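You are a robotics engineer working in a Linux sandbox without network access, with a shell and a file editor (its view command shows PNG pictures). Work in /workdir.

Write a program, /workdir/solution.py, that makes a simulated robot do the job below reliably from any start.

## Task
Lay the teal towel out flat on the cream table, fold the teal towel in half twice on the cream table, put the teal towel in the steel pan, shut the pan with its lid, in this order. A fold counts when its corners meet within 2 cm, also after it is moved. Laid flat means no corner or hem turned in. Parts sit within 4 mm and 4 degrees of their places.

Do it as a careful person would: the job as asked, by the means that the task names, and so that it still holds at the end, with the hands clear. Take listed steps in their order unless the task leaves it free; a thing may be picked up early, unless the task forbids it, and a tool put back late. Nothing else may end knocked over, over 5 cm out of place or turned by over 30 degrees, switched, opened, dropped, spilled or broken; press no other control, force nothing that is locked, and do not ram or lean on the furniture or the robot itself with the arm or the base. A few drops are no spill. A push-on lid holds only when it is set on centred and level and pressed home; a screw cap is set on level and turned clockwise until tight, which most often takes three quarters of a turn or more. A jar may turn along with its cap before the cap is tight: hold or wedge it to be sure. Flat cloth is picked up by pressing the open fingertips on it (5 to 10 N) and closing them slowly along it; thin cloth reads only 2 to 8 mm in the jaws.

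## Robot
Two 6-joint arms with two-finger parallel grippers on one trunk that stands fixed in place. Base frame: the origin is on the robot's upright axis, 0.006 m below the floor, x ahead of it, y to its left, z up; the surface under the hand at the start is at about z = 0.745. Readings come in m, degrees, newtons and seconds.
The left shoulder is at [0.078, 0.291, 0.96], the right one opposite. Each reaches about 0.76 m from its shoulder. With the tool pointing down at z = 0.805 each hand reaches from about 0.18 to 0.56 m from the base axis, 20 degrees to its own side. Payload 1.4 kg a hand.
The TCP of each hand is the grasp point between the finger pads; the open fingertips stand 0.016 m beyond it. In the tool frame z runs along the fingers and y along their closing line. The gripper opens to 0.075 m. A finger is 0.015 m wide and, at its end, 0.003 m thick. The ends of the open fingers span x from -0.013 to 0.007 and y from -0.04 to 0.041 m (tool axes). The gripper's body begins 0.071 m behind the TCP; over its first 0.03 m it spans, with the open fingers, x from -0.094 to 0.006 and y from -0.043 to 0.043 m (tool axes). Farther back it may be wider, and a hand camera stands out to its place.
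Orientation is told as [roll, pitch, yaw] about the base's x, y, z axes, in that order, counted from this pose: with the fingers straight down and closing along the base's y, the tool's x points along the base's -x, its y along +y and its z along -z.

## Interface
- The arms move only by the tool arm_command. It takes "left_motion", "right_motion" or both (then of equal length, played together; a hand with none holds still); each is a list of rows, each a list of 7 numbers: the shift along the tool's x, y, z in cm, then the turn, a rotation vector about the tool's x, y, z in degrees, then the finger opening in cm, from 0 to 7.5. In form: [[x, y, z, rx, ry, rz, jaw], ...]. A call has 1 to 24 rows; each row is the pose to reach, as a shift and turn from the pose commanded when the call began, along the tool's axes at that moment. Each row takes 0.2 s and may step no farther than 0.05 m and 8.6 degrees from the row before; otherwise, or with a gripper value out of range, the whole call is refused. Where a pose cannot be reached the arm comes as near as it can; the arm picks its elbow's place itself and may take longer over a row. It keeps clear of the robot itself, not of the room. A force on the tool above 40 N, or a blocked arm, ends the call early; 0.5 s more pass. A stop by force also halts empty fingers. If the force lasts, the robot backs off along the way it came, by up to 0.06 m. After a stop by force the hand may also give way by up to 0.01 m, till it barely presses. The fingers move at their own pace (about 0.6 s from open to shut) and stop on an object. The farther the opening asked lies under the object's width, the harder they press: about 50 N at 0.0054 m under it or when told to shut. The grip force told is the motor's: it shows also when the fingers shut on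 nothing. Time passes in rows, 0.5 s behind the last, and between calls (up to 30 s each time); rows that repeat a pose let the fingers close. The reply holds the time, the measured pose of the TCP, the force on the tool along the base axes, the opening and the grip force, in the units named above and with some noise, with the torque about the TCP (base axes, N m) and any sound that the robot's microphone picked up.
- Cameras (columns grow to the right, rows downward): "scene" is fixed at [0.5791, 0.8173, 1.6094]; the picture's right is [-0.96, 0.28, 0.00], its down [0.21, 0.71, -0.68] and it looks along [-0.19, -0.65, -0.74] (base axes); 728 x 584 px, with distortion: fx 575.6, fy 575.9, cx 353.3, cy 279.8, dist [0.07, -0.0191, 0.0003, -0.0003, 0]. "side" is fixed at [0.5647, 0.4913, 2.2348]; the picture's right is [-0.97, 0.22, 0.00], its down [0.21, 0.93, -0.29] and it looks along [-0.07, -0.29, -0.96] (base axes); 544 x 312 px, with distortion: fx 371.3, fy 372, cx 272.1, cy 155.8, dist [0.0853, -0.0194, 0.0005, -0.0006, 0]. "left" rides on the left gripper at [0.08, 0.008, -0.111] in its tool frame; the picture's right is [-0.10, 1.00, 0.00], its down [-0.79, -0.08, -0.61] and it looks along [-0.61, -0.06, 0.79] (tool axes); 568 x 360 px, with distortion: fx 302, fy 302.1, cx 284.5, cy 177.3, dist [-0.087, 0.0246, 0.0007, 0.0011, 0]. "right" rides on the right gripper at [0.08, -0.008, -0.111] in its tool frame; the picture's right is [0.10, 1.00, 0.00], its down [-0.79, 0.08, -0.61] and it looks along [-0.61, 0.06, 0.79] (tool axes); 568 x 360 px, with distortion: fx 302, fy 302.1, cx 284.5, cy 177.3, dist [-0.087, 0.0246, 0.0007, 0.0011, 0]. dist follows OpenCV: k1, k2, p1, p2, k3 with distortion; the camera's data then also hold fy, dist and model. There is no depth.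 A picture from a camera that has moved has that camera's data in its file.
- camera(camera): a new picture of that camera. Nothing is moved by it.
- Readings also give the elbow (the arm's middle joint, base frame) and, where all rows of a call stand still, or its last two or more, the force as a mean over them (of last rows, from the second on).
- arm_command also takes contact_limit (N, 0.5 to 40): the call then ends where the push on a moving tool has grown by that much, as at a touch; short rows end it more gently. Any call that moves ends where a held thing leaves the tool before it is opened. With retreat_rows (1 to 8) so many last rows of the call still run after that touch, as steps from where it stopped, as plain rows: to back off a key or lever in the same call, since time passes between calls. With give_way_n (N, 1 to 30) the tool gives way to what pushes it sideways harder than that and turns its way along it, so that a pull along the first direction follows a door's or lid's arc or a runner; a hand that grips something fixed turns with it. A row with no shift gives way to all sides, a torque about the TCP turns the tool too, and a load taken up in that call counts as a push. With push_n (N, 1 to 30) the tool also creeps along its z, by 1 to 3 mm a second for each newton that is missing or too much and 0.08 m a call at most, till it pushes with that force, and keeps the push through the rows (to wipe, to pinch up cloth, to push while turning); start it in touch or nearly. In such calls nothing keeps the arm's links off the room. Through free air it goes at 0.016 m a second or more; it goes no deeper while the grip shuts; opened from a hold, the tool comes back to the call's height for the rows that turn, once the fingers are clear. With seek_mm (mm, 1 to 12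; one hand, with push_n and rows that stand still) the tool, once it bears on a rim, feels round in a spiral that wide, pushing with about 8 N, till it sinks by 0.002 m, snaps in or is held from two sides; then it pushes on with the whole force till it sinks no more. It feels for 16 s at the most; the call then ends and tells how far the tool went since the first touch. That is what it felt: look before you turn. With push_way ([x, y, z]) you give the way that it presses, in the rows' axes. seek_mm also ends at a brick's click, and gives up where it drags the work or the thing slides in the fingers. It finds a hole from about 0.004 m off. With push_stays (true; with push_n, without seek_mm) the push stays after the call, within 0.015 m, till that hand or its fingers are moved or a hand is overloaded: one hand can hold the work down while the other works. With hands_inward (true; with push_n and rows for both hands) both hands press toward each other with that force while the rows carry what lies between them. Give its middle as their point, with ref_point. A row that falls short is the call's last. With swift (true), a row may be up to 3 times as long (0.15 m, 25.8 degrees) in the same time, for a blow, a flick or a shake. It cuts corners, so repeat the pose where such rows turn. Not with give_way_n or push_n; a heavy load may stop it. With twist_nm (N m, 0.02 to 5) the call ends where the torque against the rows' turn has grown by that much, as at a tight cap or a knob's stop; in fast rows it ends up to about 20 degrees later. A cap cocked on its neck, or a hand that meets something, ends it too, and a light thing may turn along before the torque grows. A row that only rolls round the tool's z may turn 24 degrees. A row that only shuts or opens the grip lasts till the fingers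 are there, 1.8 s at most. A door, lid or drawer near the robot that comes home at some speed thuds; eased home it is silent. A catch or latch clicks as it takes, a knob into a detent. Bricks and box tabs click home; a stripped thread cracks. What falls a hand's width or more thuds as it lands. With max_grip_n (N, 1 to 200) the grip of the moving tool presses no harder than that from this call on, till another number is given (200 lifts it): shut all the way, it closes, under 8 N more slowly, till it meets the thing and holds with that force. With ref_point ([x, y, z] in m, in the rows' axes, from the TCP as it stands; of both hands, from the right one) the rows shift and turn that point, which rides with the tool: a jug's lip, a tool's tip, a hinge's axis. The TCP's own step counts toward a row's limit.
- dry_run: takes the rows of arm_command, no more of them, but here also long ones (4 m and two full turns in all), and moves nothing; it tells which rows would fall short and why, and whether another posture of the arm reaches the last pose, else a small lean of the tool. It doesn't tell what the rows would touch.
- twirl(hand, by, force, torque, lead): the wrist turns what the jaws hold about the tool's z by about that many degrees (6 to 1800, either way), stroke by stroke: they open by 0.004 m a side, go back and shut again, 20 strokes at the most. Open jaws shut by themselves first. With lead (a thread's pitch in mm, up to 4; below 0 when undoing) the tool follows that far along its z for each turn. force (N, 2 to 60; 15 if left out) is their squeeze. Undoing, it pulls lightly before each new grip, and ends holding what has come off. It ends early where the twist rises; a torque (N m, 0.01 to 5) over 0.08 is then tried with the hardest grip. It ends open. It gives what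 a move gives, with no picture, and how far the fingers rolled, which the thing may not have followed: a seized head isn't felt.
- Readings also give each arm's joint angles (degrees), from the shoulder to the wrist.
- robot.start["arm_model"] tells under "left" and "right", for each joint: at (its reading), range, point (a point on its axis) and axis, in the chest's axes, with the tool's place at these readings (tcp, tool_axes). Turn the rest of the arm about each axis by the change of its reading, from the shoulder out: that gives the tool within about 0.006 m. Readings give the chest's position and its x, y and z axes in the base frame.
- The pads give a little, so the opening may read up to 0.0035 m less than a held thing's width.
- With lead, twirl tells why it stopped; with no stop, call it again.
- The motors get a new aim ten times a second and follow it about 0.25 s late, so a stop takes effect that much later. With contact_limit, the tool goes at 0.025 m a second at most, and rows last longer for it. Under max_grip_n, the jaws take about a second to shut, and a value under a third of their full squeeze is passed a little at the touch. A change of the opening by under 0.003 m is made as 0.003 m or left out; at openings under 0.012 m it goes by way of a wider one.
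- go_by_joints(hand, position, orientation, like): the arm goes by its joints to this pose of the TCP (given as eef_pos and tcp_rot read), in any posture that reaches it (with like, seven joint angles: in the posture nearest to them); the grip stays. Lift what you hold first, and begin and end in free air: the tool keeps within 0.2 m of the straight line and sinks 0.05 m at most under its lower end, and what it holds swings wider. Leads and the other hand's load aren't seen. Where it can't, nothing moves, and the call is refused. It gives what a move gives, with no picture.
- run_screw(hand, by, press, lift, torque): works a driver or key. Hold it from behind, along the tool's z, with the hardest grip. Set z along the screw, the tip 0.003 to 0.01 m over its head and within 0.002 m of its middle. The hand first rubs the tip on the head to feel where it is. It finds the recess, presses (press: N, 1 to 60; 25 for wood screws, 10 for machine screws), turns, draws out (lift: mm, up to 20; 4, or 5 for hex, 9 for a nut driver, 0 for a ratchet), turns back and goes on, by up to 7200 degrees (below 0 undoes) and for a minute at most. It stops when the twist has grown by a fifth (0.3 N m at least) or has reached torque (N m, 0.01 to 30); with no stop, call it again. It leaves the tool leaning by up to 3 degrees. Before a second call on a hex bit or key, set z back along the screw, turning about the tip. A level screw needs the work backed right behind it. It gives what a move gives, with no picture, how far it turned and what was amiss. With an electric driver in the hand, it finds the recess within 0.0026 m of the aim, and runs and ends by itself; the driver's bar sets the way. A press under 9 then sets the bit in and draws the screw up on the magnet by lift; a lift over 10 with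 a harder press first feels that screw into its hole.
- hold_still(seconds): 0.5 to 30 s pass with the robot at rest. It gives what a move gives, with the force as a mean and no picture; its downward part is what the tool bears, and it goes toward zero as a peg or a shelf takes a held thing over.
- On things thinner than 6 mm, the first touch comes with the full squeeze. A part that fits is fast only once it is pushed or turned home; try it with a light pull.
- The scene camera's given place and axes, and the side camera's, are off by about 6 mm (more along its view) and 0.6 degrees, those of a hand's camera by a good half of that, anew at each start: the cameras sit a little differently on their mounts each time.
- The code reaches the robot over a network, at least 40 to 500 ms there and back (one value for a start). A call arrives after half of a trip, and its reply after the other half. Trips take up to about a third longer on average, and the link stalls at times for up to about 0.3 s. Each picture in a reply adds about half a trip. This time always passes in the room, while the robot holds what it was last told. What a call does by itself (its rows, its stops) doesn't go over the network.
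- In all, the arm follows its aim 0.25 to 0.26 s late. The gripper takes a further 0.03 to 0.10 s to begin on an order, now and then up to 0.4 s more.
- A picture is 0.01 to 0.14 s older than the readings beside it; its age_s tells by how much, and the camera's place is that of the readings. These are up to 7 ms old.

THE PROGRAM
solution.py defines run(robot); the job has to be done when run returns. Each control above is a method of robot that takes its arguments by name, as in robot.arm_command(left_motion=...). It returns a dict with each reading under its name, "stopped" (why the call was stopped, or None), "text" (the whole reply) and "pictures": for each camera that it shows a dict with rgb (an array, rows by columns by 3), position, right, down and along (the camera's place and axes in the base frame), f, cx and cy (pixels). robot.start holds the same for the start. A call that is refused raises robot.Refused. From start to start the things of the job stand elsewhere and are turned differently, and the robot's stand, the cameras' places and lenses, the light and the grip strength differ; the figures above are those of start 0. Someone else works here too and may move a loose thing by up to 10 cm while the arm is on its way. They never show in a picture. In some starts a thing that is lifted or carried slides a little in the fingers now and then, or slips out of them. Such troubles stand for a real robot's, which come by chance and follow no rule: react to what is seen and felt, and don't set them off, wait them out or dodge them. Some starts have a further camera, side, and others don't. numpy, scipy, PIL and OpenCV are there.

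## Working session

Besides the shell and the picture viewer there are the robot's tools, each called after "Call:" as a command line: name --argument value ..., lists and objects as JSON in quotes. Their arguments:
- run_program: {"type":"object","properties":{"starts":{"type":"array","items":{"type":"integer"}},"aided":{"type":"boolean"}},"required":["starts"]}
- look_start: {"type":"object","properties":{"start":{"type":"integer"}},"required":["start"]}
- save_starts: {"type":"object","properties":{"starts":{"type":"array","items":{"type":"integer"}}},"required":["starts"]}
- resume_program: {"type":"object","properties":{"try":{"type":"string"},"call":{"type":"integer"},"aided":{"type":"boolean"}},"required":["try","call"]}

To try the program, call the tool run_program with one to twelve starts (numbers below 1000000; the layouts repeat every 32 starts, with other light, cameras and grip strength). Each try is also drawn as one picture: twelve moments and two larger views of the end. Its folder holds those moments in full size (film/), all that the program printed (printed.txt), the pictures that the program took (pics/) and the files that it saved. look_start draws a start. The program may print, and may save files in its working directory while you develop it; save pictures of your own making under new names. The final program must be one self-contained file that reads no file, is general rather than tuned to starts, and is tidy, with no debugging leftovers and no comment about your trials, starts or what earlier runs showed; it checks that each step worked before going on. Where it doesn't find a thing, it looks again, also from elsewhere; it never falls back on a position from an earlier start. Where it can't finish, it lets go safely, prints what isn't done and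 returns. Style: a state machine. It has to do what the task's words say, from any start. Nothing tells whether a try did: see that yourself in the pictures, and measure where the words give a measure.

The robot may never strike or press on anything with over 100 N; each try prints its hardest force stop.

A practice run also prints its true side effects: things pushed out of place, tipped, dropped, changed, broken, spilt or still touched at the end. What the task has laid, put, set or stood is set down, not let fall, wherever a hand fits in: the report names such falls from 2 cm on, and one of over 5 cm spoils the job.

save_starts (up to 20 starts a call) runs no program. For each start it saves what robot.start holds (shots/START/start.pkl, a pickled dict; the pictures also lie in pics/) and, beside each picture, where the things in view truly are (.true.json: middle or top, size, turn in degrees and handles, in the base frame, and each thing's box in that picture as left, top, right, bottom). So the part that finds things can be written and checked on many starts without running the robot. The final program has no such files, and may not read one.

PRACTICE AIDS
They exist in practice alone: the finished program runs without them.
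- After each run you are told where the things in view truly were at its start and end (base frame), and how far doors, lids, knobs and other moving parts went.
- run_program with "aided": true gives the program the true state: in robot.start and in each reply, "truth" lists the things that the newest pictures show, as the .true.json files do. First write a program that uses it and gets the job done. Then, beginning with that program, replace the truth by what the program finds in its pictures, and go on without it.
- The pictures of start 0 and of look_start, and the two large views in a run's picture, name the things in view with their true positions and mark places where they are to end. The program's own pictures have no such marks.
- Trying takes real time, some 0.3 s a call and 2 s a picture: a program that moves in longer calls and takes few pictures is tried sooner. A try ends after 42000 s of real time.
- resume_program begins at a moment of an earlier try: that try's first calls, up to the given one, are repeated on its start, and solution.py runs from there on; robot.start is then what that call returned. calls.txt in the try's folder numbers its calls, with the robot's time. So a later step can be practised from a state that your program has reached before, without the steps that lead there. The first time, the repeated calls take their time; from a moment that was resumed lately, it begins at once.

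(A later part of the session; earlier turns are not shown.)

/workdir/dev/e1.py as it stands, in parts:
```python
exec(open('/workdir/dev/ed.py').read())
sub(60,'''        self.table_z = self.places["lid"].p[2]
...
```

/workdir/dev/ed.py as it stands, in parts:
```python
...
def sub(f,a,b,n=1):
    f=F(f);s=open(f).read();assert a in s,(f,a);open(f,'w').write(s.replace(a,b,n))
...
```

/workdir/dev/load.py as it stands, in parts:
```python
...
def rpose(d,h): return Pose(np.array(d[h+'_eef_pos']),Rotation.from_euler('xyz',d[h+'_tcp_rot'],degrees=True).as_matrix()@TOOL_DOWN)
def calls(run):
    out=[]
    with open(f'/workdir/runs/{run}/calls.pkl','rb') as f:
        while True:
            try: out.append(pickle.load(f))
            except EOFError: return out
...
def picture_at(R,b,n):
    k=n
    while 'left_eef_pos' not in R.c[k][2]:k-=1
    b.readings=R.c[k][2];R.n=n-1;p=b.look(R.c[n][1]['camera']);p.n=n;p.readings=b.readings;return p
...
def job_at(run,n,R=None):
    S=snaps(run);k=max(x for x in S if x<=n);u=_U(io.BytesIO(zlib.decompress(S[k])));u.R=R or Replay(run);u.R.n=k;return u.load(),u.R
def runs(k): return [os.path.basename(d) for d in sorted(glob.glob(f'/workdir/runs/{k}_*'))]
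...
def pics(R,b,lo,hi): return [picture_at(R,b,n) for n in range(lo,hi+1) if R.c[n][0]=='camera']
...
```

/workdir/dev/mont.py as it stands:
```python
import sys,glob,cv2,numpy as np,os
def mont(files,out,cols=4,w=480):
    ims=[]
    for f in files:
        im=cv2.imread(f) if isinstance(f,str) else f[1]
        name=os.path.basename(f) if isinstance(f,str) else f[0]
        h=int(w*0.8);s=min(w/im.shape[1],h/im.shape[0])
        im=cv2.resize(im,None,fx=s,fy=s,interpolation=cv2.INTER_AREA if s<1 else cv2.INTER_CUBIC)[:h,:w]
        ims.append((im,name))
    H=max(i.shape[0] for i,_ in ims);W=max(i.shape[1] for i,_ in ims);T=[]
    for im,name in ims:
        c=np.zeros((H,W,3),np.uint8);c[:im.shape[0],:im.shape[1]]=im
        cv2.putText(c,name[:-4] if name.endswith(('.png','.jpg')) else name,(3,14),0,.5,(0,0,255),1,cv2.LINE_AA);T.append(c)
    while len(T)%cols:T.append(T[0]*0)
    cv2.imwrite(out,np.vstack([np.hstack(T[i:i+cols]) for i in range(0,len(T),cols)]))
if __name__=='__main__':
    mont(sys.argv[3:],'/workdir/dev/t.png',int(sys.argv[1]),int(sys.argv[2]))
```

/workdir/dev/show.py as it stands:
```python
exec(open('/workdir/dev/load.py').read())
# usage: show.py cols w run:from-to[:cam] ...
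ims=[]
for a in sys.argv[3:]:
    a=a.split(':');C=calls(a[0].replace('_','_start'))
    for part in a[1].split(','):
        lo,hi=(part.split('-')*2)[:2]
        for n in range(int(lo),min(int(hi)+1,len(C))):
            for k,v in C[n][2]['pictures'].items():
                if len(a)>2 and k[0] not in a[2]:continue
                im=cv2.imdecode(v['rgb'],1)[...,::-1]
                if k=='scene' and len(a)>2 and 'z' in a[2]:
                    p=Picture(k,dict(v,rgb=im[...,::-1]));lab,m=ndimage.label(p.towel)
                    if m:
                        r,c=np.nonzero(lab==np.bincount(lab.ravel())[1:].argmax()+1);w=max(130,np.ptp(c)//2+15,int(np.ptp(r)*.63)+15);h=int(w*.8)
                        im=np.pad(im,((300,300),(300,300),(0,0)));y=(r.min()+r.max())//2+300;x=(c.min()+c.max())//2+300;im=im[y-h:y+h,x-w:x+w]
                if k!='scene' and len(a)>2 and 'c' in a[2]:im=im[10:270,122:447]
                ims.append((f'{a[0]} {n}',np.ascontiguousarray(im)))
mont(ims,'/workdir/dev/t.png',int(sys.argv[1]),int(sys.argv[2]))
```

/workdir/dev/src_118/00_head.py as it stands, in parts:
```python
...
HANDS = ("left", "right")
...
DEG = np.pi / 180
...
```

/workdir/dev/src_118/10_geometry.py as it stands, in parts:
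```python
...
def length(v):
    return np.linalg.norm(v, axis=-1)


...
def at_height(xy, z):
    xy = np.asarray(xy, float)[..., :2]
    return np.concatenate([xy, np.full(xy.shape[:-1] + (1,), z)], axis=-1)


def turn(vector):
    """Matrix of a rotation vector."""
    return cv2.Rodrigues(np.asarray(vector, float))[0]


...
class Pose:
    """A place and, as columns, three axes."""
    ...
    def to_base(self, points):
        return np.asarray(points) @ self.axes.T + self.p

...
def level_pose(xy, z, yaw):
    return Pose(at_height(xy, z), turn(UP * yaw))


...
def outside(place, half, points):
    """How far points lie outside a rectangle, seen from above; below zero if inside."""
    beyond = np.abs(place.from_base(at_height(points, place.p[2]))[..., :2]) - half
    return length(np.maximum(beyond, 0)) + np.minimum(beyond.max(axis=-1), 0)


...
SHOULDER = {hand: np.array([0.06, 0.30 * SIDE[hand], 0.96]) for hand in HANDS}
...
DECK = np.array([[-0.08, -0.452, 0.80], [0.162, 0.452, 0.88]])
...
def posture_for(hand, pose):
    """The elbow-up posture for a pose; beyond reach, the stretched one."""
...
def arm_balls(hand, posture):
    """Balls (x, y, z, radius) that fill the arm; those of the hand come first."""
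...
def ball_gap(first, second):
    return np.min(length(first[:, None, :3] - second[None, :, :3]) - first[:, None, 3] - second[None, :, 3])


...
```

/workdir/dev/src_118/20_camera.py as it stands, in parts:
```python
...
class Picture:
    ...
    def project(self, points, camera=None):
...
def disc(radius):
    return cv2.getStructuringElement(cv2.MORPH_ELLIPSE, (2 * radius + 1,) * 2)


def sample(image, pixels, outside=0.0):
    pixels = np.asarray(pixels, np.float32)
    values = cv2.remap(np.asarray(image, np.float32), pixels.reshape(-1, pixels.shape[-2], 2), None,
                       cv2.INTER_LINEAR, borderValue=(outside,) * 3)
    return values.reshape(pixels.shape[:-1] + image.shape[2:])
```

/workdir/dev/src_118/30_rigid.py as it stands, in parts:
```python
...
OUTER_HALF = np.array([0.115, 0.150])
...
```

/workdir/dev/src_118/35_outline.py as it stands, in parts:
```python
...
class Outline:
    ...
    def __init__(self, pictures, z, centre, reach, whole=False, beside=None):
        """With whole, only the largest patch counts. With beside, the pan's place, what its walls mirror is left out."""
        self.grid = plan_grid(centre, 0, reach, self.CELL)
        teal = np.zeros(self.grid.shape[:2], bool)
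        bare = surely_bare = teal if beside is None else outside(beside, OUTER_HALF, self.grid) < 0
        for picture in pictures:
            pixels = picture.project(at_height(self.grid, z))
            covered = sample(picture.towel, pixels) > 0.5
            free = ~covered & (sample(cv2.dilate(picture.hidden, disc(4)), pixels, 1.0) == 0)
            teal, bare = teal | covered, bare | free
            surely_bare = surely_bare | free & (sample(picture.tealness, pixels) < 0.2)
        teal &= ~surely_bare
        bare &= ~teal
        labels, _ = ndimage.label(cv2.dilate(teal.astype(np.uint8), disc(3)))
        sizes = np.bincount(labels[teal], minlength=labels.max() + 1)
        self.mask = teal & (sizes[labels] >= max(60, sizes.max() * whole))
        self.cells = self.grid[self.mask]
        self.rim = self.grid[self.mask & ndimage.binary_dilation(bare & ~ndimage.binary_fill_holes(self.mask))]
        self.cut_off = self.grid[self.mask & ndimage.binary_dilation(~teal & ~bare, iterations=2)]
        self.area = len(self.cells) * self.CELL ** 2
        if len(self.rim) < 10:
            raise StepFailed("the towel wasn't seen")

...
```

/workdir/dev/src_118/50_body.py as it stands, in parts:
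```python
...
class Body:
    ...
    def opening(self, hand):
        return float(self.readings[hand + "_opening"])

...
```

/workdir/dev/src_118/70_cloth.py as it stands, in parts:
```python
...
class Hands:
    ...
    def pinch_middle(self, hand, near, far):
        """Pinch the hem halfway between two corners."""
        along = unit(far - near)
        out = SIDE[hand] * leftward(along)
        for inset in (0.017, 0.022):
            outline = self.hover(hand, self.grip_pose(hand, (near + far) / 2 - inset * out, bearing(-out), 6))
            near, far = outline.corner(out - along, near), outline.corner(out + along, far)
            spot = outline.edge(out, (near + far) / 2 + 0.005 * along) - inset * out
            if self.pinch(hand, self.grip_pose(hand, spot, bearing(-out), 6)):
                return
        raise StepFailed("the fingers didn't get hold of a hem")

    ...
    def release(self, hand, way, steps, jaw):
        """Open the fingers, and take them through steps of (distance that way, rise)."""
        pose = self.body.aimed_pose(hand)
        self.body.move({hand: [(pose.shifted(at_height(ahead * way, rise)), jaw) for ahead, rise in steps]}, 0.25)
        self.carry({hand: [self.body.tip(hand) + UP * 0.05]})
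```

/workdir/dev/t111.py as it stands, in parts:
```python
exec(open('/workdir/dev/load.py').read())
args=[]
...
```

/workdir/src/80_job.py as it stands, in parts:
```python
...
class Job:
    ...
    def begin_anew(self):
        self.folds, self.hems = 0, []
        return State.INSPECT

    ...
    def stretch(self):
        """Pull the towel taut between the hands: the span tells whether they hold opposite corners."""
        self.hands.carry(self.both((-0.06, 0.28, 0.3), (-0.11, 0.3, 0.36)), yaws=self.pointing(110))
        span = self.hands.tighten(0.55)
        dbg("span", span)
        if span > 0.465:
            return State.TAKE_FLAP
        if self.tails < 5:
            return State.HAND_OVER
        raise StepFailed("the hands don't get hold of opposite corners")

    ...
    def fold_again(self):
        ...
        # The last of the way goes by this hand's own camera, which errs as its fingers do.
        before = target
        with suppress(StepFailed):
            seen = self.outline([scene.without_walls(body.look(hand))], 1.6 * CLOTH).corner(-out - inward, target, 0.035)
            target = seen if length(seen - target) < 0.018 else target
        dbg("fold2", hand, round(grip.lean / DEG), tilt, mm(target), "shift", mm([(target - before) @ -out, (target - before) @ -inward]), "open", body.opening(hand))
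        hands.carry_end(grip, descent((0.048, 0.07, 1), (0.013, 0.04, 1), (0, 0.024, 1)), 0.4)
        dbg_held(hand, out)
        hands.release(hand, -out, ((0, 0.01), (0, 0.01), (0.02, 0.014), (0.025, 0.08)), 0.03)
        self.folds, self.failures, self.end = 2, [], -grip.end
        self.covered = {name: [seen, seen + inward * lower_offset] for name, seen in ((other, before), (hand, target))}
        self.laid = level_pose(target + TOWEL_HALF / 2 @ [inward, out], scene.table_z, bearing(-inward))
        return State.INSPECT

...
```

```bash
cd /workdir && cat > dev/e.py <<'EOF'
exec(open('/workdir/dev/ed.py').read())
sub(70,"+ 0.005 * along)","+ 0.0028 * along)")
sub(35,'''            free = ~covered & (sample(cv2.dilate(picture.hidden, disc(4)), pixels, 1.0) == 0)
            teal, bare = teal | covered, bare | free
            surely_bare = surely_bare | free & (sample(picture.tealness, pixels) < 0.2)
''','''            free, surely_free = (~covered & (sample(cv2.dilate(picture.hidden, disc(margin)), pixels, 1.0) == 0)
                                 for margin in (4, 4 if len(pictures) == 1 else 18))
            teal, bare = teal | covered, bare | free
            surely_bare = surely_bare | surely_free & (sample(picture.tealness, pixels) < 0.2)
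''')
sub(35,"(4, 4 if len(pictures) == 1 else 18)","(4, 18)")
sub(80,"span > 0.465","span > 0.45")
sub(80,'''        hands.release(hand, -out, ((0, 0.01), (0, 0.01), (0.02, 0.014), (0.025, 0.08)), 0.03)
''','''        both_layers = body.opening(hand) > 0.0031
        hands.release(hand, -out, ((0, 0.01), (0, 0.01), (0.02, 0.014), (0.025, 0.08)), 0.03)
        if not both_layers:
            return self.begin_anew()
''')
EOF
python3 dev/e.py; grep -h " fold2 " runs/11[58]_*/log.txt | awk '{printf "%s ", $NF}'; echo
cat > dev/t112.py <<'EOF'
exec(open('/workdir/dev/load.py').read())
for a in sys.argv[1:]:
    run,rg=a.replace('_','_start').split(':');C=calls(run);print(run)
    for part in rg.split(','):
        lo,hi=map(int,(part.split('-')*2)[:2])
        for n in range(lo,hi+1):
            r=C[n][2]
            if 'left_eef_pos' not in r: continue
            hs=[h for h in HANDS if h+'_motion' in C[n][1]] or HANDS
            t=r['text'].split('\n')[0]
            print(n,*[f"{h[0]} {(np.array(r[h+'_eef_pos'])*1e3).round().astype(int)} {np.round(r[h+'_tcp_rot']).astype(int)} F{np.round(r[h+'_wrist_force']).astype(int)} q{np.round(r[h+'_joint angles']).astype(int)} o{r[h+'_opening']*1e3:.0f}" for h in hs],t[:260] if r['stopped'] or 'reach' in t else '')
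EOF
python3 dev/t112.py 118_212:13-17 118_205:46-50 118_85:35-39 118_89:36-38 | tr -s ' '; grep -m1 FAILED runs/118_start212/log.txt; sed -n 112,198p src/10_geometry.py | grep -v '^$' | head -80
```

```text
0.0036 0.004 0.0042 0.0042 0.0041 0.0041 0.0034 0.0044 0.0042 0.0038 0.0039 0.0039 0.0046 0.0046 0.0039 0.004 0.0047 0.0046 0.0036 0.0043 0.0041 0.0027 0.0025 0.0041 0.0046 0.0041 0.0041 0.0043 0.0043 
118_start212
13 l [421 73 940] [-24 14 57] F[1 0 0] q[ 20 18 0 101 41 72 82] o75 r [ 132 -500 1021] [ 0 -6 -70] F[ 0 1 -1] q[-70 -8 0 102 80 90 0] o75 
15 l [ 135 502 1021] [ 0 -6 70] F[1 0 0] q[-70 -8 0 102 80 90 0] o75 r [ 195 -476 947] [-24 11 -3] F[-1 0 1] q[-28 -6 0 124 61 116 -27] o75 
17 l [ 134 502 1021] [ 0 -6 70] F[0 0 0] q[-70 -8 0 102 80 90 0] o75 r [ 159 -438 912] [ -6 -9 -46] F[ 1 -1 1] q[-48 -20 0 136 55 96 -2] o75 
118_start205
46 l [ 265 351 1021] [-1 -7 15] F[-2 1 -1] q[-14 -9 0 103 80 90 0] o75 r [ 210 -462 1021] [ -1 -9 -42] F[ 2 -2 2] q[-46 -9 0 103 77 90 -4] o75 
48 l [205 463 873] [ 1 -1 -36] F[2 0 1] q[-38 -6 0 135 49 89 -74] o75 r [ 222 -446 1021] [ -1 -9 -37] F[ 1 -2 0] q[-41 -10 0 103 78 90 -4] o75 
50 l [203 466 824] [ 2 -1 -37] F[0 1 0] q[-38 0 0 142 35 90 -75] o65 
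118_start85
35 r [ 653 -101 795] [ 1 -51 27] F[0 0 1] q[16 59 0 73 -2 81 -6] o66 
36 r [ 653 -100 786] [ 1 -51 27] F[ 6 1 -1] q[17 60 0 73 -3 81 -6] o66 
37 r [ 652 -100 783] [ 2 -51 27] F[0 0 1] q[17 60 0 73 -4 80 -7] o30 
38 r [ 645 -102 784] [ 2 -49 27] F[ 4 1 -3] q[17 59 0 73 -1 80 -7] o30 
39 r [628 20 825] [ 4 -53 20] F[0 0 0] q[30 60 0 63 4 95 6] o0 t: 79.0
118_start89
36 l [336 734 784] [ -2 -11 154] F[2 3 0] q[-59 64 0 51 64 101 95] o31 
37 l [332 728 791] [ -1 -11 154] F[ 1 4 -4] q[-59 63 0 50 67 101 95] o31 
38 l [294 746 815] [ -2 -12 136] F[-5 -8 -1] q[-63 58 0 54 62 101 72] o0 t: 82.9
   FAILED at 17 travel:1065 < tour:1218 < calibrate:1248 < calibrate:2179
SHOULDER_LINK, UPPER_ARM, WRIST_LINK = 0.02, 0.264, 0.074
FOREARM, FOREARM_BEND = np.hypot(0.245, 0.06), np.arctan2(0.06, 0.245)
WRIST_TO_TCP = np.array([0.044, 0.0, 0.1664])
FINGERTIP = 0.016
TIP = np.array([-0.003, 0.0, FINGERTIP])
JAW_OPEN = 0.075
TOOL_DOWN = np.diag([-1.0, 1.0, -1.0])
# A posture: swing of the arm, shoulder, elbow, wrist pitch, wrist sway, roll.
POSTURE_LOW = np.array([-140, -60, 33, -88, -80, -118]) * DEG
POSTURE_HIGH = np.array([140, 110, 168, 88, 80, 118]) * DEG
# Balls (x, y, z, radius) that fill the hand, in the tool's axes.
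HAND_BALLS = np.array([
    [-0.006, 0, -0.005, 0.016], [-0.018, 0, -0.035, 0.028], [-0.025, 0, -0.075, 0.036],
    [-0.063, 0, -0.080, 0.036], [-0.044, 0.045, -0.078, 0.028], [-0.044, -0.045, -0.078, 0.028],
    [-0.044, 0, -0.120, 0.036], [-0.044, 0, -0.166, 0.042], [0.005, 0, -0.125, 0.016],
    [0.040, 0, -0.120, 0.016], [0.082, 0, -0.115, 0.026]])
FINGER = np.array([[0.009, -0.003, 0.018], [0.009, 0.006, 0.018], [-0.015, -0.003, 0.018], [-0.075, -0.003, -0.06],
                   [-0.004, -0.003, -0.072], [-0.004, 0.029, -0.072], [-0.004, 0.033, -0.055], [-0.075, 0.033, -0.06]])
PALM = np.array([[-0.094, -0.065, -0.101], [0.002, 0.065, -0.059]])
DECK = np.array([[-0.08, -0.452, 0.80], [0.162, 0.452, 0.88]])
MAST = np.array([[-0.03, -0.03, 0.88], [0.03, 0.03, 1.45]])
def forward(hand, posture):
    """Pose of the TCP and the places of the arm's joints."""
    swing, shoulder, elbow, wrist, sway, roll = posture
    out = np.array([np.cos(swing), np.sin(swing), 0.0])
    side = np.array([-out[1], out[0], 0.0])
    def dipped(angle):
        return np.cos(angle) * out - np.sin(angle) * UP
    fore = shoulder + elbow - np.pi / 2
    link, x = dipped(fore + wrist), dipped(fore + wrist + np.pi / 2)
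    joints = np.cumsum([SHOULDER[hand] + SHOULDER_LINK * out, UPPER_ARM * dipped(shoulder - np.pi / 2),
                        FOREARM * dipped(fore - FOREARM_BEND), WRIST_LINK * link, -0.07 * x], axis=0)
    z = np.cos(sway) * link + np.sin(sway) * side
    y = np.cos(sway) * side - np.sin(sway) * link
    axes = np.array([np.cos(roll) * x + np.sin(roll) * y, np.cos(roll) * y - np.sin(roll) * x, z]).T
    return Pose(joints[3] + axes @ WRIST_TO_TCP, axes), joints
def posture_for(hand, pose):
    """The elbow-up posture for a pose; beyond reach, the stretched one."""
    x, z = pose.axes[:, 0], pose.axes[:, 2]
    wrist = pose.p - pose.axes @ WRIST_TO_TCP - SHOULDER[hand]
    swing = np.arctan2(wrist[1], wrist[0])
    out = np.array([np.cos(swing), np.sin(swing), 0.0])
    side = np.array([-out[1], out[0], 0.0])
    pitch, sway = np.arctan2(-z[2], z @ out), np.arcsin(np.clip(z @ side, -1, 1))
    ahead = wrist @ out - SHOULDER_LINK - WRIST_LINK * np.cos(pitch)
    above = wrist[2] + WRIST_LINK * np.sin(pitch)
    span = np.hypot(ahead, above)
    rise = np.arctan2(above, ahead) + np.arccos(
        min(1.0, (UPPER_ARM ** 2 + span ** 2 - FOREARM ** 2) / (2 * UPPER_ARM * span)))
    fore = FOREARM_BEND - np.arctan2(above - UPPER_ARM * np.sin(rise), ahead - UPPER_ARM * np.cos(rise))
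    link = np.cos(pitch) * out - np.sin(pitch) * UP
    roll = np.arctan2(x @ (np.cos(sway) * side - np.sin(sway) * link),
                      x @ (-np.sin(pitch) * out - np.cos(pitch) * UP))
    return np.array([swing, np.pi / 2 - rise, fore + rise, pitch - fore, sway, roll])
def slack(posture):
    """Angle left to the nearest end of a joint."""
    return min(np.min(posture - POSTURE_LOW), np.min(POSTURE_HIGH - posture))
def arm_balls(hand, posture):
    """Balls (x, y, z, radius) that fill the arm; those of the hand come first."""
    pose, joints = forward(hand, posture)
    share = np.linspace(0, 1, 6)[:, None]
    centres = np.vstack([pose.to_base(HAND_BALLS[:, :3]), joints[0] + share * (joints[1] - joints[0]),
                         joints[1] + 0.055 * UP * (1 - share) + share * (joints[2] - joints[1]), joints[4]])
    return np.column_stack([centres, np.r_[HAND_BALLS[:, 3], np.full(13, 0.046)]])
def ball_gap(first, second):
    return np.min(length(first[:, None, :3] - second[None, :, :3]) - first[:, None, 3] - second[None, :, 3])
def box_gap(centres, radii, box):
    return np.min(length(centres - np.clip(centres, *box)) - radii)
def box_corners(box, count=2):
    """The corners of a box, or a finer grid in it."""
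    return np.array(list(itertools.product(*np.linspace(*box, count).T)))
```

```bash
cd /workdir && cat > dev/t113.py <<'EOF'
exec(open('/workdir/dev/load.py').read())
for run,n,h in (('118_start212',17,'right'),('118_start205',50,'left'),('118_start205',62,'left')):
    job,R=job_at(run,n-1);r=R.c[n][2];b=job.body
    print(run,[l for l in r['text'].split('\n') if not re.match(r'(left|right)_|chest|t:',l)])
    k=max(i for i in range(n) if 'left_eef_pos' in R.c[i][2]);p0=rpose(R.c[k][2],h);row=np.array(R.c[n][1][h+'_motion'][-1]);aim=p0@Pose(row[:3]/100,turn(row[3:6]*DEG))
    for name,p in (('aim',aim),('got',rpose(r,h))):
        q=posture_for(h,p);balls=arm_balls(h,q);own=balls[:11];upper=balls[11:17]
        print(name,p.p,q/DEG,'deck',((length(own[:,:3]-np.clip(own[:,:3],*DECK))-own[:,3])*1e3).round(),'upper',round(ball_gap(own,upper)*1e3),'base',((length(own[:,:2]-SHOULDER[h][:2])-own[:,3])*1e3).round())
import collections
cnt=collections.Counter()
for run in runs(118)+runs(115):
    for n,c in enumerate(calls(run)):
        for l in c[2]['text'].split('\n'):
            if 'reach' in l: cnt[run[:3]+run[9:],re.sub(r'[-\d.]+','#',l)[-150:]]+=1
for k,v in cnt.items(): print(v,*k)
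EOF
python3 dev/t113.py; python3 dev/show.py 3 520 118_212:0:s 118_205:47-49 118_73:0:s 118_85:28-33:r
```

```text
118_start212 ["right hand out of reach, approached as far as the arm can: row 8 (row 8: the arm would meet the robot's body; short by 0.006 m and 8.0 degrees)", "left joints allow a turn about the tool's z of: [120.0, -120.0]", "right joints allow a turn about the tool's z of: [130.0, -110.0]"]
aim [ 0.176 -0.413  0.904] [-72.55  -38.955 151.387  47.975  19.227  31.268] deck [ 15.  29.  58.  67.  91.  51. 100. 135. 119. 110.  90.] upper 16 base [147. 130. 110. 137. 158. 111. 108.  86.  90.  74.  60.]
got [ 0.159 -0.438  0.911] [-48.094 -20.147 136.049  55.23   -5.957  -1.584] deck [ 21.  41.  74.  91.  96.  96. 122. 161. 138. 127. 106.] upper -3 base [159. 154. 147. 183. 175. 180. 158. 145. 129.  95.  45.]
118_start205 ["left hand out of reach, approached as far as the arm can: row 2 (row 2: the arm would meet the robot's body; short by 0.006 m and 0.0 degrees)", "left joints allow a turn about the tool's z of: [0.0, -150.0]"]
aim [0.204 0.466 0.818] [ 38.337   2.469 142.189  33.941  -0.538  74.821] deck [32. 28. 26. 57. 79. 23. 59. 86. 58. 52. 55.] upper 101 base [205. 194. 186. 196. 242. 155. 189. 182. 201. 202. 201.]
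got [0.203 0.466 0.825] [ 38.519   0.535 142.144  35.421  -0.529  75.095] deck [31. 26. 26. 57. 78. 24. 62. 90. 62. 58. 59.] upper 97 base [204. 192. 184. 194. 240. 153. 187. 179. 199. 201. 200.]
118_start205 ["left hand out of reach, approached as far as the arm can: row 2 (row 2: the arm would meet the robot's body; short by 0.013 m and 0.0 degrees)", "left joints allow a turn about the tool's z of: [0.0, -150.0]"]
aim [0.203 0.469 0.799] [ 39.176   5.838 144.344  27.921  -0.542  75.752] deck [32. 27. 23. 53. 76. 19. 47. 69. 42. 39. 46.] upper 109 base [206. 194. 186. 196. 242. 155. 189. 181. 202. 204. 203.]
got [0.204 0.469 0.81 ] [ 38.925   4.057 142.737  31.721  -0.544  75.408] deck [33. 28. 24. 55. 78. 21. 54. 79. 52. 48. 52.] upper 105 base [206. 195. 187. 197. 243. 156. 190. 183. 203. 204. 203.]
24 118205 left hand out of reach, approached as far as the arm can: row # (row #: the arm would meet the robot's body; short by # m and # degrees)
63 118212 right hand out of reach, approached as far as the arm can: row # (row #: the arm would meet the robot's body; short by # m and # degrees)
1 11873 left hand out of reach, approached as far as the arm can: row # (row #: the arm would meet the robot's body; short by # m and # degrees)
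1 11873 right hand out of reach, approached as far as the arm can: row # (row #: the arm would meet the robot's body; short by # m and # degrees)
1 11885 left hand out of reach, approached as far as the arm can: row # (row #: the arm can't take that pose from this posture; short by # m and # degrees)
1 11891 right hand out of reach, approached as far as the arm can: row # (row #: the arm can't take that pose from this posture; short by # m and # degrees)
1 11893 right hand out of reach, approached as far as the arm can: row # (row #: joint # at its end (# is at the shoulder); short by # m and # degrees)
1 11893 right hand out of reach, approached as far as the arm can: row # (row #: the arm can't take that pose from this posture; short by # m and # degrees)
1 11894 right hand out of reach, approached as far as the arm can: row # (row #: joint # at its end (# is at the shoulder); short by # m and # degrees)
2 11573 left hand out of reach, approached as far as the arm can: row # (row #: the arm would meet the robot's body; short by # m and # degrees)
1 11573 right hand out of reach, approached as far as the arm can: row # (row #: the arm would meet the robot's body; short by # m and # degrees)
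1 11581 right hand out of reach, approached as far as the arm can: row # (row #: the arm is stretched; short by # m and # degrees)
1 11581 right hand out of reach, approached as far as the arm can: row # (row #: the arm can't take that pose from this posture; short by # m and # degrees)
1 11582 left hand out of reach, approached as far as the arm can: row # (row #: joint # at its end (# is at the shoulder); short by # m and # degrees)
1 11584 right hand out of reach, approached as far as the arm can: row # (row #: the arm can't take that pose from this posture; short by # m and # degrees)
2 11589 right hand out of reach, approached as far as the arm can: row # (row #: the arm is stretched; short by # m and # degrees)
3 11589 right hand out of reach, approached as far as the arm can: row # (row #: the arm can't take that pose from this posture; short by # m and # degrees)
```

View /workdir/dev/t.png

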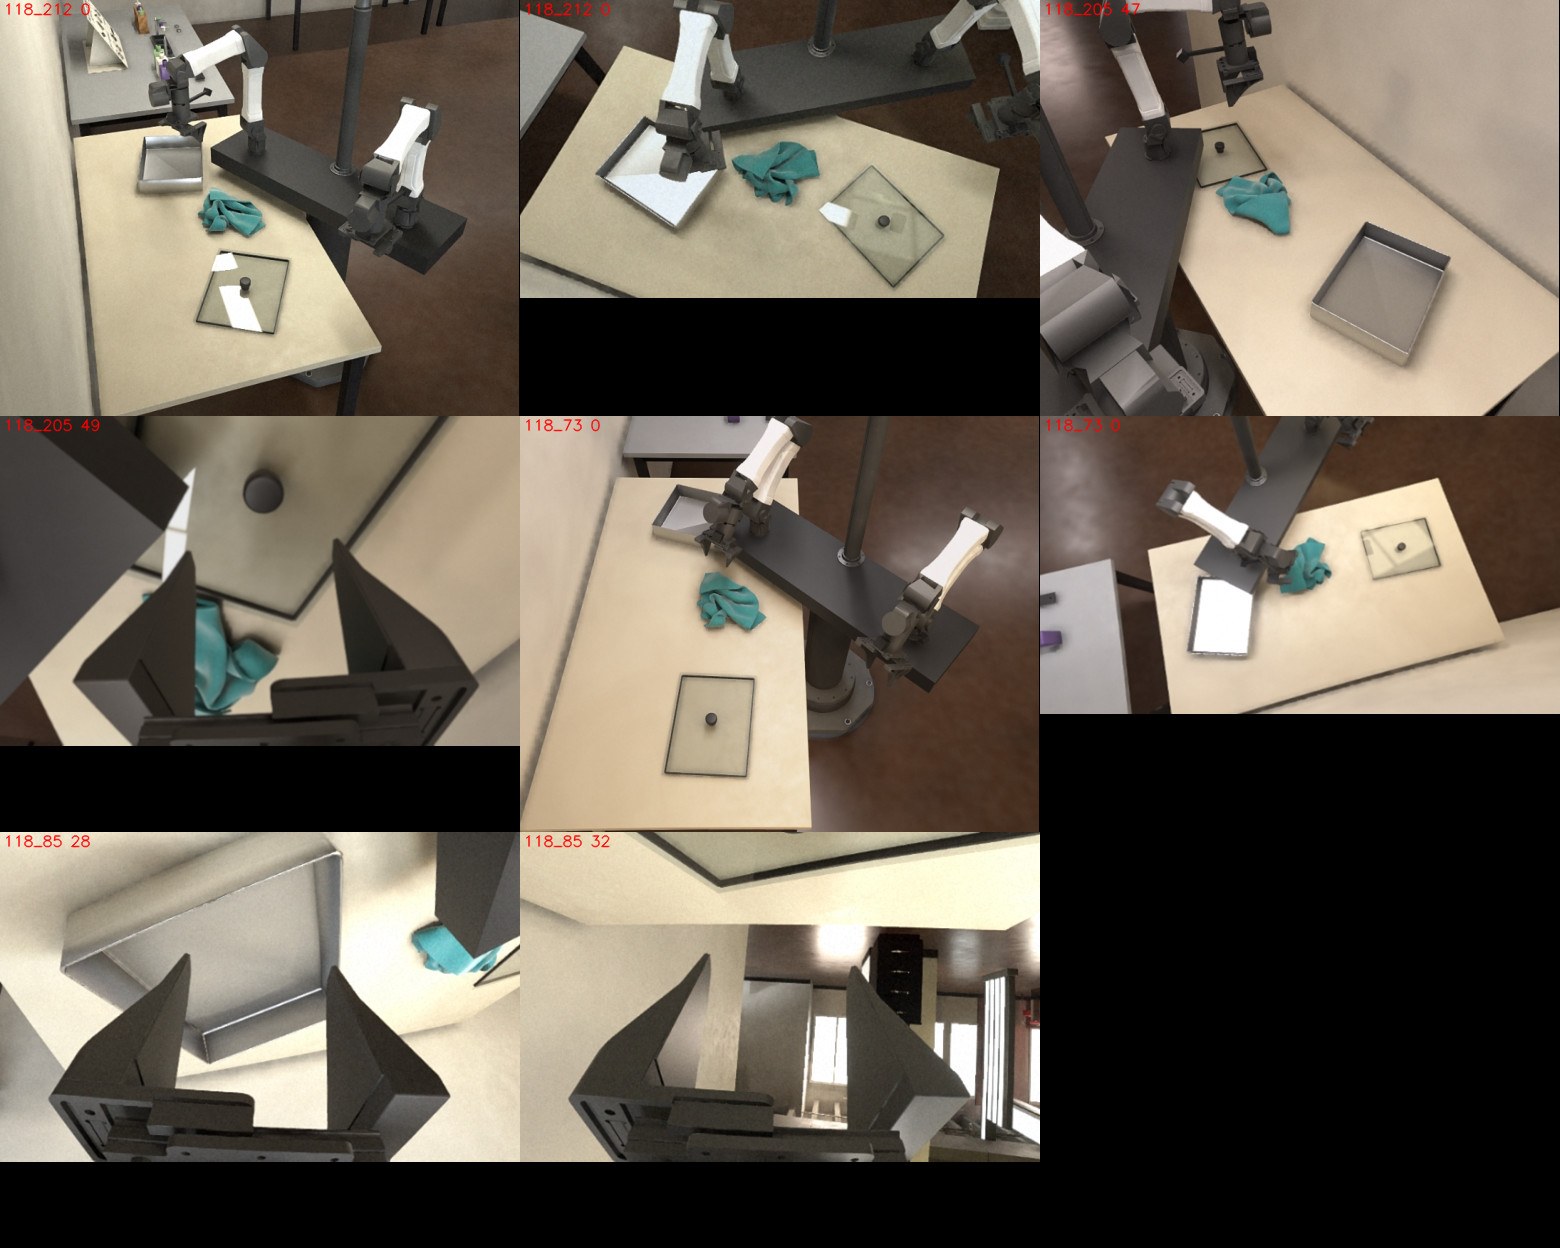

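```bash
cd /workdir; grep -n "0.0028 \* along" src/70_cloth.py | cut -c1-40; grep -c "both_layers" src/80_job.py; awk '$1>=330 && $1<=402 || /FAILED at (346|374|399) /' runs/118_start73/log.txt | cut -c1-150; python3 dev/t112.py 118_73:341-346,371-378 | tr -s ' ' | cut -c1-200; awk '$1>=60 && $1<=262 || /FAILED at (96|139|257) /' runs/118_start85/log.txt | cut -c1-260; python3 - <<'EOF'
exec(open('/workdir/dev/load.py').read())
ims=[]
for run,lo,hi in (('118_start73',1,32),):
    job,R=job_at(run,60)
    for p in pics(R,job.body,lo,hi):
        if p.name=='left':continue
        px=p.project(np.array([.162,-.452,.83]))
        if not(20<px[0]<p.rgb.shape[1]-20 and 20<px[1]<p.rgb.shape[0]-60):continue
        im=cv2.resize(p.rgb[...,::-1].copy(),None,fx=3,fy=3)
        for z,c in((.80,(0,0,255)),(.82,(0,255,0)),(.88,(255,0,0))):
            for x,y in((.162,-.452),(.162,-.40),(.11,-.452)): cv2.circle(im,(3*p.project(np.array([x,y,z]))).astype(int).tolist(),3,c,-1)
        im=np.pad(im,((300,300),(300,300),(0,0)));x,y=(3*px).astype(int)+300;w=150 if p.name=='scene' else 280;ims.append((str(p.n),im[y-w:y+w,x-w:x+w].copy()))
mont(ims[-4:],'/workdir/dev/t.png',4,380)
EOF
```

```text
224:            spot = outline.edge(out,
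2
     334 stacks [18, 17, 20] [1, 1, 2] [10, 10, 9]
     334 stack 18n2l-c0 true 18 [[3, 2], [-3, -2], [-2, 0], [-5, -15]]
334 t625 FETCH_LID 
     336 locate left True 0.96 moved 3 lid err [0, 2, 0] -0.2
     338 locate left True 0.98 moved 4 lid err [4, 3, 0] -0.1
   FAILED at 346 grasp:1862 < take:1868 < shift:1919 < fetch_lid:2512
346 t648 RECOVER 
352 t661 FREE_LID 
     354 locate left True 0.92 moved 84 lid err [-1, 3, 0] 0.1
354 t666 FETCH_LID 
     356 locate left True 0.91 moved 1 lid err [-1, 2, 0] 0.1
356 t668 SHUT_PAN 
     360 locate right True 0.92 moved 2 pan err [-4, 5, 0] 0.1
     362 locate right True 0.95 moved 5 pan err [-2, 1, 0] -0.7
     365 locate right True 0.88 moved 14 lid err [10, 12, 0] -0.7
     372 locate scene True 0.63 moved 4 pan err [1, 4, 0] -0.1
   FAILED at 374 guide:1490 < swing:1897 < shut:2007 < shut_pan:2521
374 t711 RECOVER [0.0]
380 t726 FREE_LID 
     382 locate left False 0.00 moved 0 lid err [337, 659, -48] 64.3
     391 knob 0.4448 [0.2466, -0.5404, 0.8142]
   FAILED at 399 guide:1494 < carry:1473 < take_off:1949 < free_lid:2539
399 t773 RECOVER [32.5]
118_start73
341 l [633 160 787] [ -2 -32 -27] F[ 8 -2 0] q[ 12 64 0 54 31 80 -13] o64 
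342 l [632 161 777] [ -2 -32 -27] F[-3 0 0] q[ 12 65 0 55 30 80 -13] o64 
343 l [629 162 771] [ -2 -32 -27] F[ 0 0 -1] q[ 12 65 0 55 29 80 -13] o0 
344 l [630 162 772] [ -3 -32 -27] F[-2 0 0] q[ 12 65 0 55 30 80 -13] o59 
345 l [630 162 817] [ -3 -31 -26] F[ 9 -2 0] q[ 12 62 0 50 38 80 -13] o59 
346 l [630 162 876] [ -3 -32 -26] F[-6 2 -2] q[ 12 61 0 38 50 80 -13] o59 
371 r [571 115 790] [ 1 -46 42] F[ 7 5 -4] q[38 72 0 44 18 86 -2] o31 
373 r [ 353 -175 864] [ 9 -42 -55] F[ 3 4 -3] q[ 37 8 0 128 34 132 84] o30 
374 r [ 122 -532 856] [ 8 -41 -151] F[-3 1 1] q[-56 -6 0 144 36 132 90] o0 t: 711.3
375 l [ 228 435 1022] [-1 -6 42] F[1 0 0] q[-40 -7 0 101 80 89 2] o50 
376 l [ 229 434 1024] [-1 -3 42] F[2 2 1] q[-40 -4 0 98 83 89 2] o50 
377 r [ 120 -530 874] [ 8 -41 -151] F[ 3 0 -2] q[-56 -9 0 141 41 132 89] o50 
378 r [ 102 -538 915] [ 4 -3 -147] F[ 0 0 -2] q[-89 -4 0 123 56 90 58] o50 
     60 site [450, -300] 15 lid gap 40
60 t112 CLEAR_SITE 
     62 site [450, -300] 15 lid gap 39
62 t116 INSPECT 
     68 shape [390, -316] yaw -7 area 0.031 size [194, 251] w [99, 138] l [234, 200] ang [101, 153, 89, 102] rag 56 | open 0.26 [[482, -347, 6], [324, -393, 4], [391, -377, 59], [366, -183, 4]]
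68 t126 GRAB 
     81 held ('r', 2, 2)
81 t143 TAKE_TAIL [6.2]
   FAILED at 96 grip_pose:1404 < pinch_tip:1541 < pinch_lone_tip:1551 < take_tail:2282
96 t176 RECOVER 
102 t191 CLEAR_SITE 
     104 site [450, -300] 15 lid gap 39
104 t193 INSPECT 
     110 shape [449, -409] yaw 89 area 0.033 size [199, 217] w [175, 159] l [146, 211] ang [109, 144, 109, 85] rag 26 | open 0.27 [[537, -436, 4], [419, -435, 3], [338, -326, 4], [487, -318, 5]]
110 t203 GRAB 
     122 held ('r', 1, 41)
122 t220 TAKE_TAIL [11.0]
     128 hang 245 [-19, -73, 256]
   FAILED at 139 grip_pose:1404 < pinch_tip:1544 < pinch_lone_tip:1551 < take_tail:2282
139 t265 RECOVER 
145 t278 CLEAR_SITE 
     147 site [450, -300] 15 lid gap 39
147 t280 INSPECT 
     153 shape [493, -336] yaw 2 area 0.040 size [169, 327] w [135, 116] l [325, 233] ang [160, 59, 98, 146] rag 34 | open 0.32 [[408, -230, 4], [466, -415, 17], [428, -358, 4], [421, -166, 14]]
153 t290 GRAB 
     167 held ('r', 0, 31)
167 t314 TAKE_TAIL [11.3]
     173 hang 420 [-28, 21, 431]
     195 held ('l', 2, 21)
195 t367 TAKE_TAIL [3.9]
     201 hang 460 [57, -68, 397]
   FAILED at 257 pinch_tip:1547 < pinch_lone_tip:1551 < take_tail:2282
257 t460 RECOVER [0.0]
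```

View /workdir/dev/t.png

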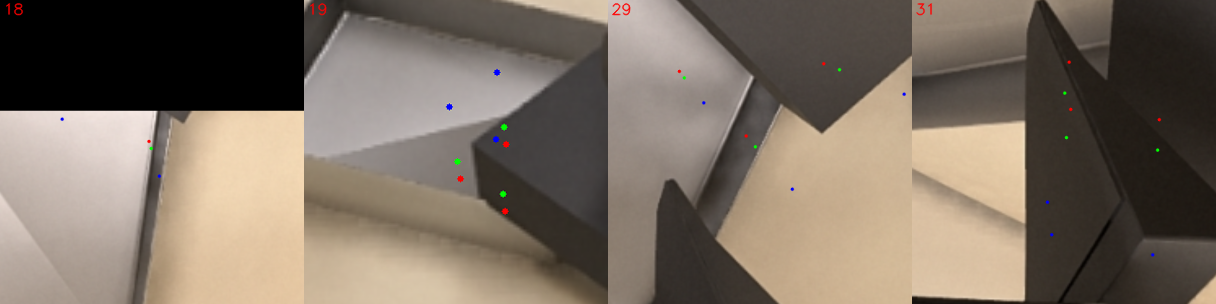

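```bash
cd /workdir && python3 - <<'EOF'
exec(open('/workdir/dev/load.py').read())
job,R=job_at('118_start73',60);P={n:picture_at(R,job.body,n) for n in (18,19,29)}
def px(n,tile,x,y):
    p=P[n];c=(3*p.project(np.array([.162,-.452,.83]))).astype(int);w=150 if p.name=='scene' else 280
    return (c+(np.array([x-304*tile,y])-152)*w/152)/3
obs={18:px(18,0,186,123),19:px(19,1,475,143),29:px(29,2,822,132)}
r=least_squares(lambda X:np.concatenate([P[n].project(X)-u for n,u in obs.items()]),[.15,-.42,.86]);print(r.x,r.fun)
b=least_squares(lambda z:P[19].project(np.r_[r.x[:2],z])-px(19,1,481,198),[.8]);print(b.x,b.fun)
pan=level_pose((.095,-.549),.739,-156*DEG);print(outside(pan,OUTER_HALF,r.x[:2]),pan.to_base(at_height(OUTER_HALF*np.array([(1,1),(1,-1),(-1,-1),(-1,1)]),0)))
EOF
grep -n "SOLIDS\b.*=\|^OUTER_HALF\|^FRAMES" -A4 src/30_rigid.py | head -24; grep -n DECK src/*.py | cut -c1-140
```

```text
[ 0.164 -0.428  0.856] [-0.84  -0.991 -0.769  0.692  0.345  0.876]
[0.796] [-0.182  0.027]
-0.0029307681656226964 [[ 0.051 -0.733  0.739]
 [-0.071 -0.459  0.739]
 [ 0.139 -0.365  0.739]
 [ 0.261 -0.639  0.739]]
20:FRAMES = {"lid": Frame((0.107, 0.142), 0.0025, True), "pan": Frame((0.1103, 0.1453), 0.060, False)}
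21-PAN_FLOOR = Frame((0.109, 0.144), 0.003, False)
22:OUTER_HALF = np.array([0.115, 0.150])
23-TABLE_HALF = np.array([0.35, 0.64])
24-# Boxes that fill the things: the lid's glass and knob, and the pan's four walls.
25:SOLIDS = {"lid": np.array([[[-0.115, -0.150, 0], [0.115, 0.150, 0.01]], [[-0.014, -0.014, 0], [0.014, 0.014, 0.04]]]),
26-          "pan": np.array([[[0.110, -0.148, 0], [0.113, 0.148, 0.06]], [[-0.113, -0.148, 0], [-0.110, 0.148, 0.06]],
27-                           [[-0.113, 0.145, 0], [0.113, 0.148, 0.06]], [[-0.113, -0.148, 0], [0.113, -0.145, 0.06]]])}
28-
29-
src/10_geometry.py:131:DECK = np.array([[-0.08, -0.452, 0.80], [0.162, 0.452, 0.88]])
src/32_table.py:30:    votes[(votes < 0) & np.all(np.abs(grid) < DECK[1, :2] + 0.03, axis=-1)] = 0
src/50_body.py:86:        return min(box_gap(own[:, :3], own[:, 3], DECK), box_gap(balls[:, :3], balls[:, 3], MAST),
src/50_body.py:120:        for box in (DECK, MAST):
```

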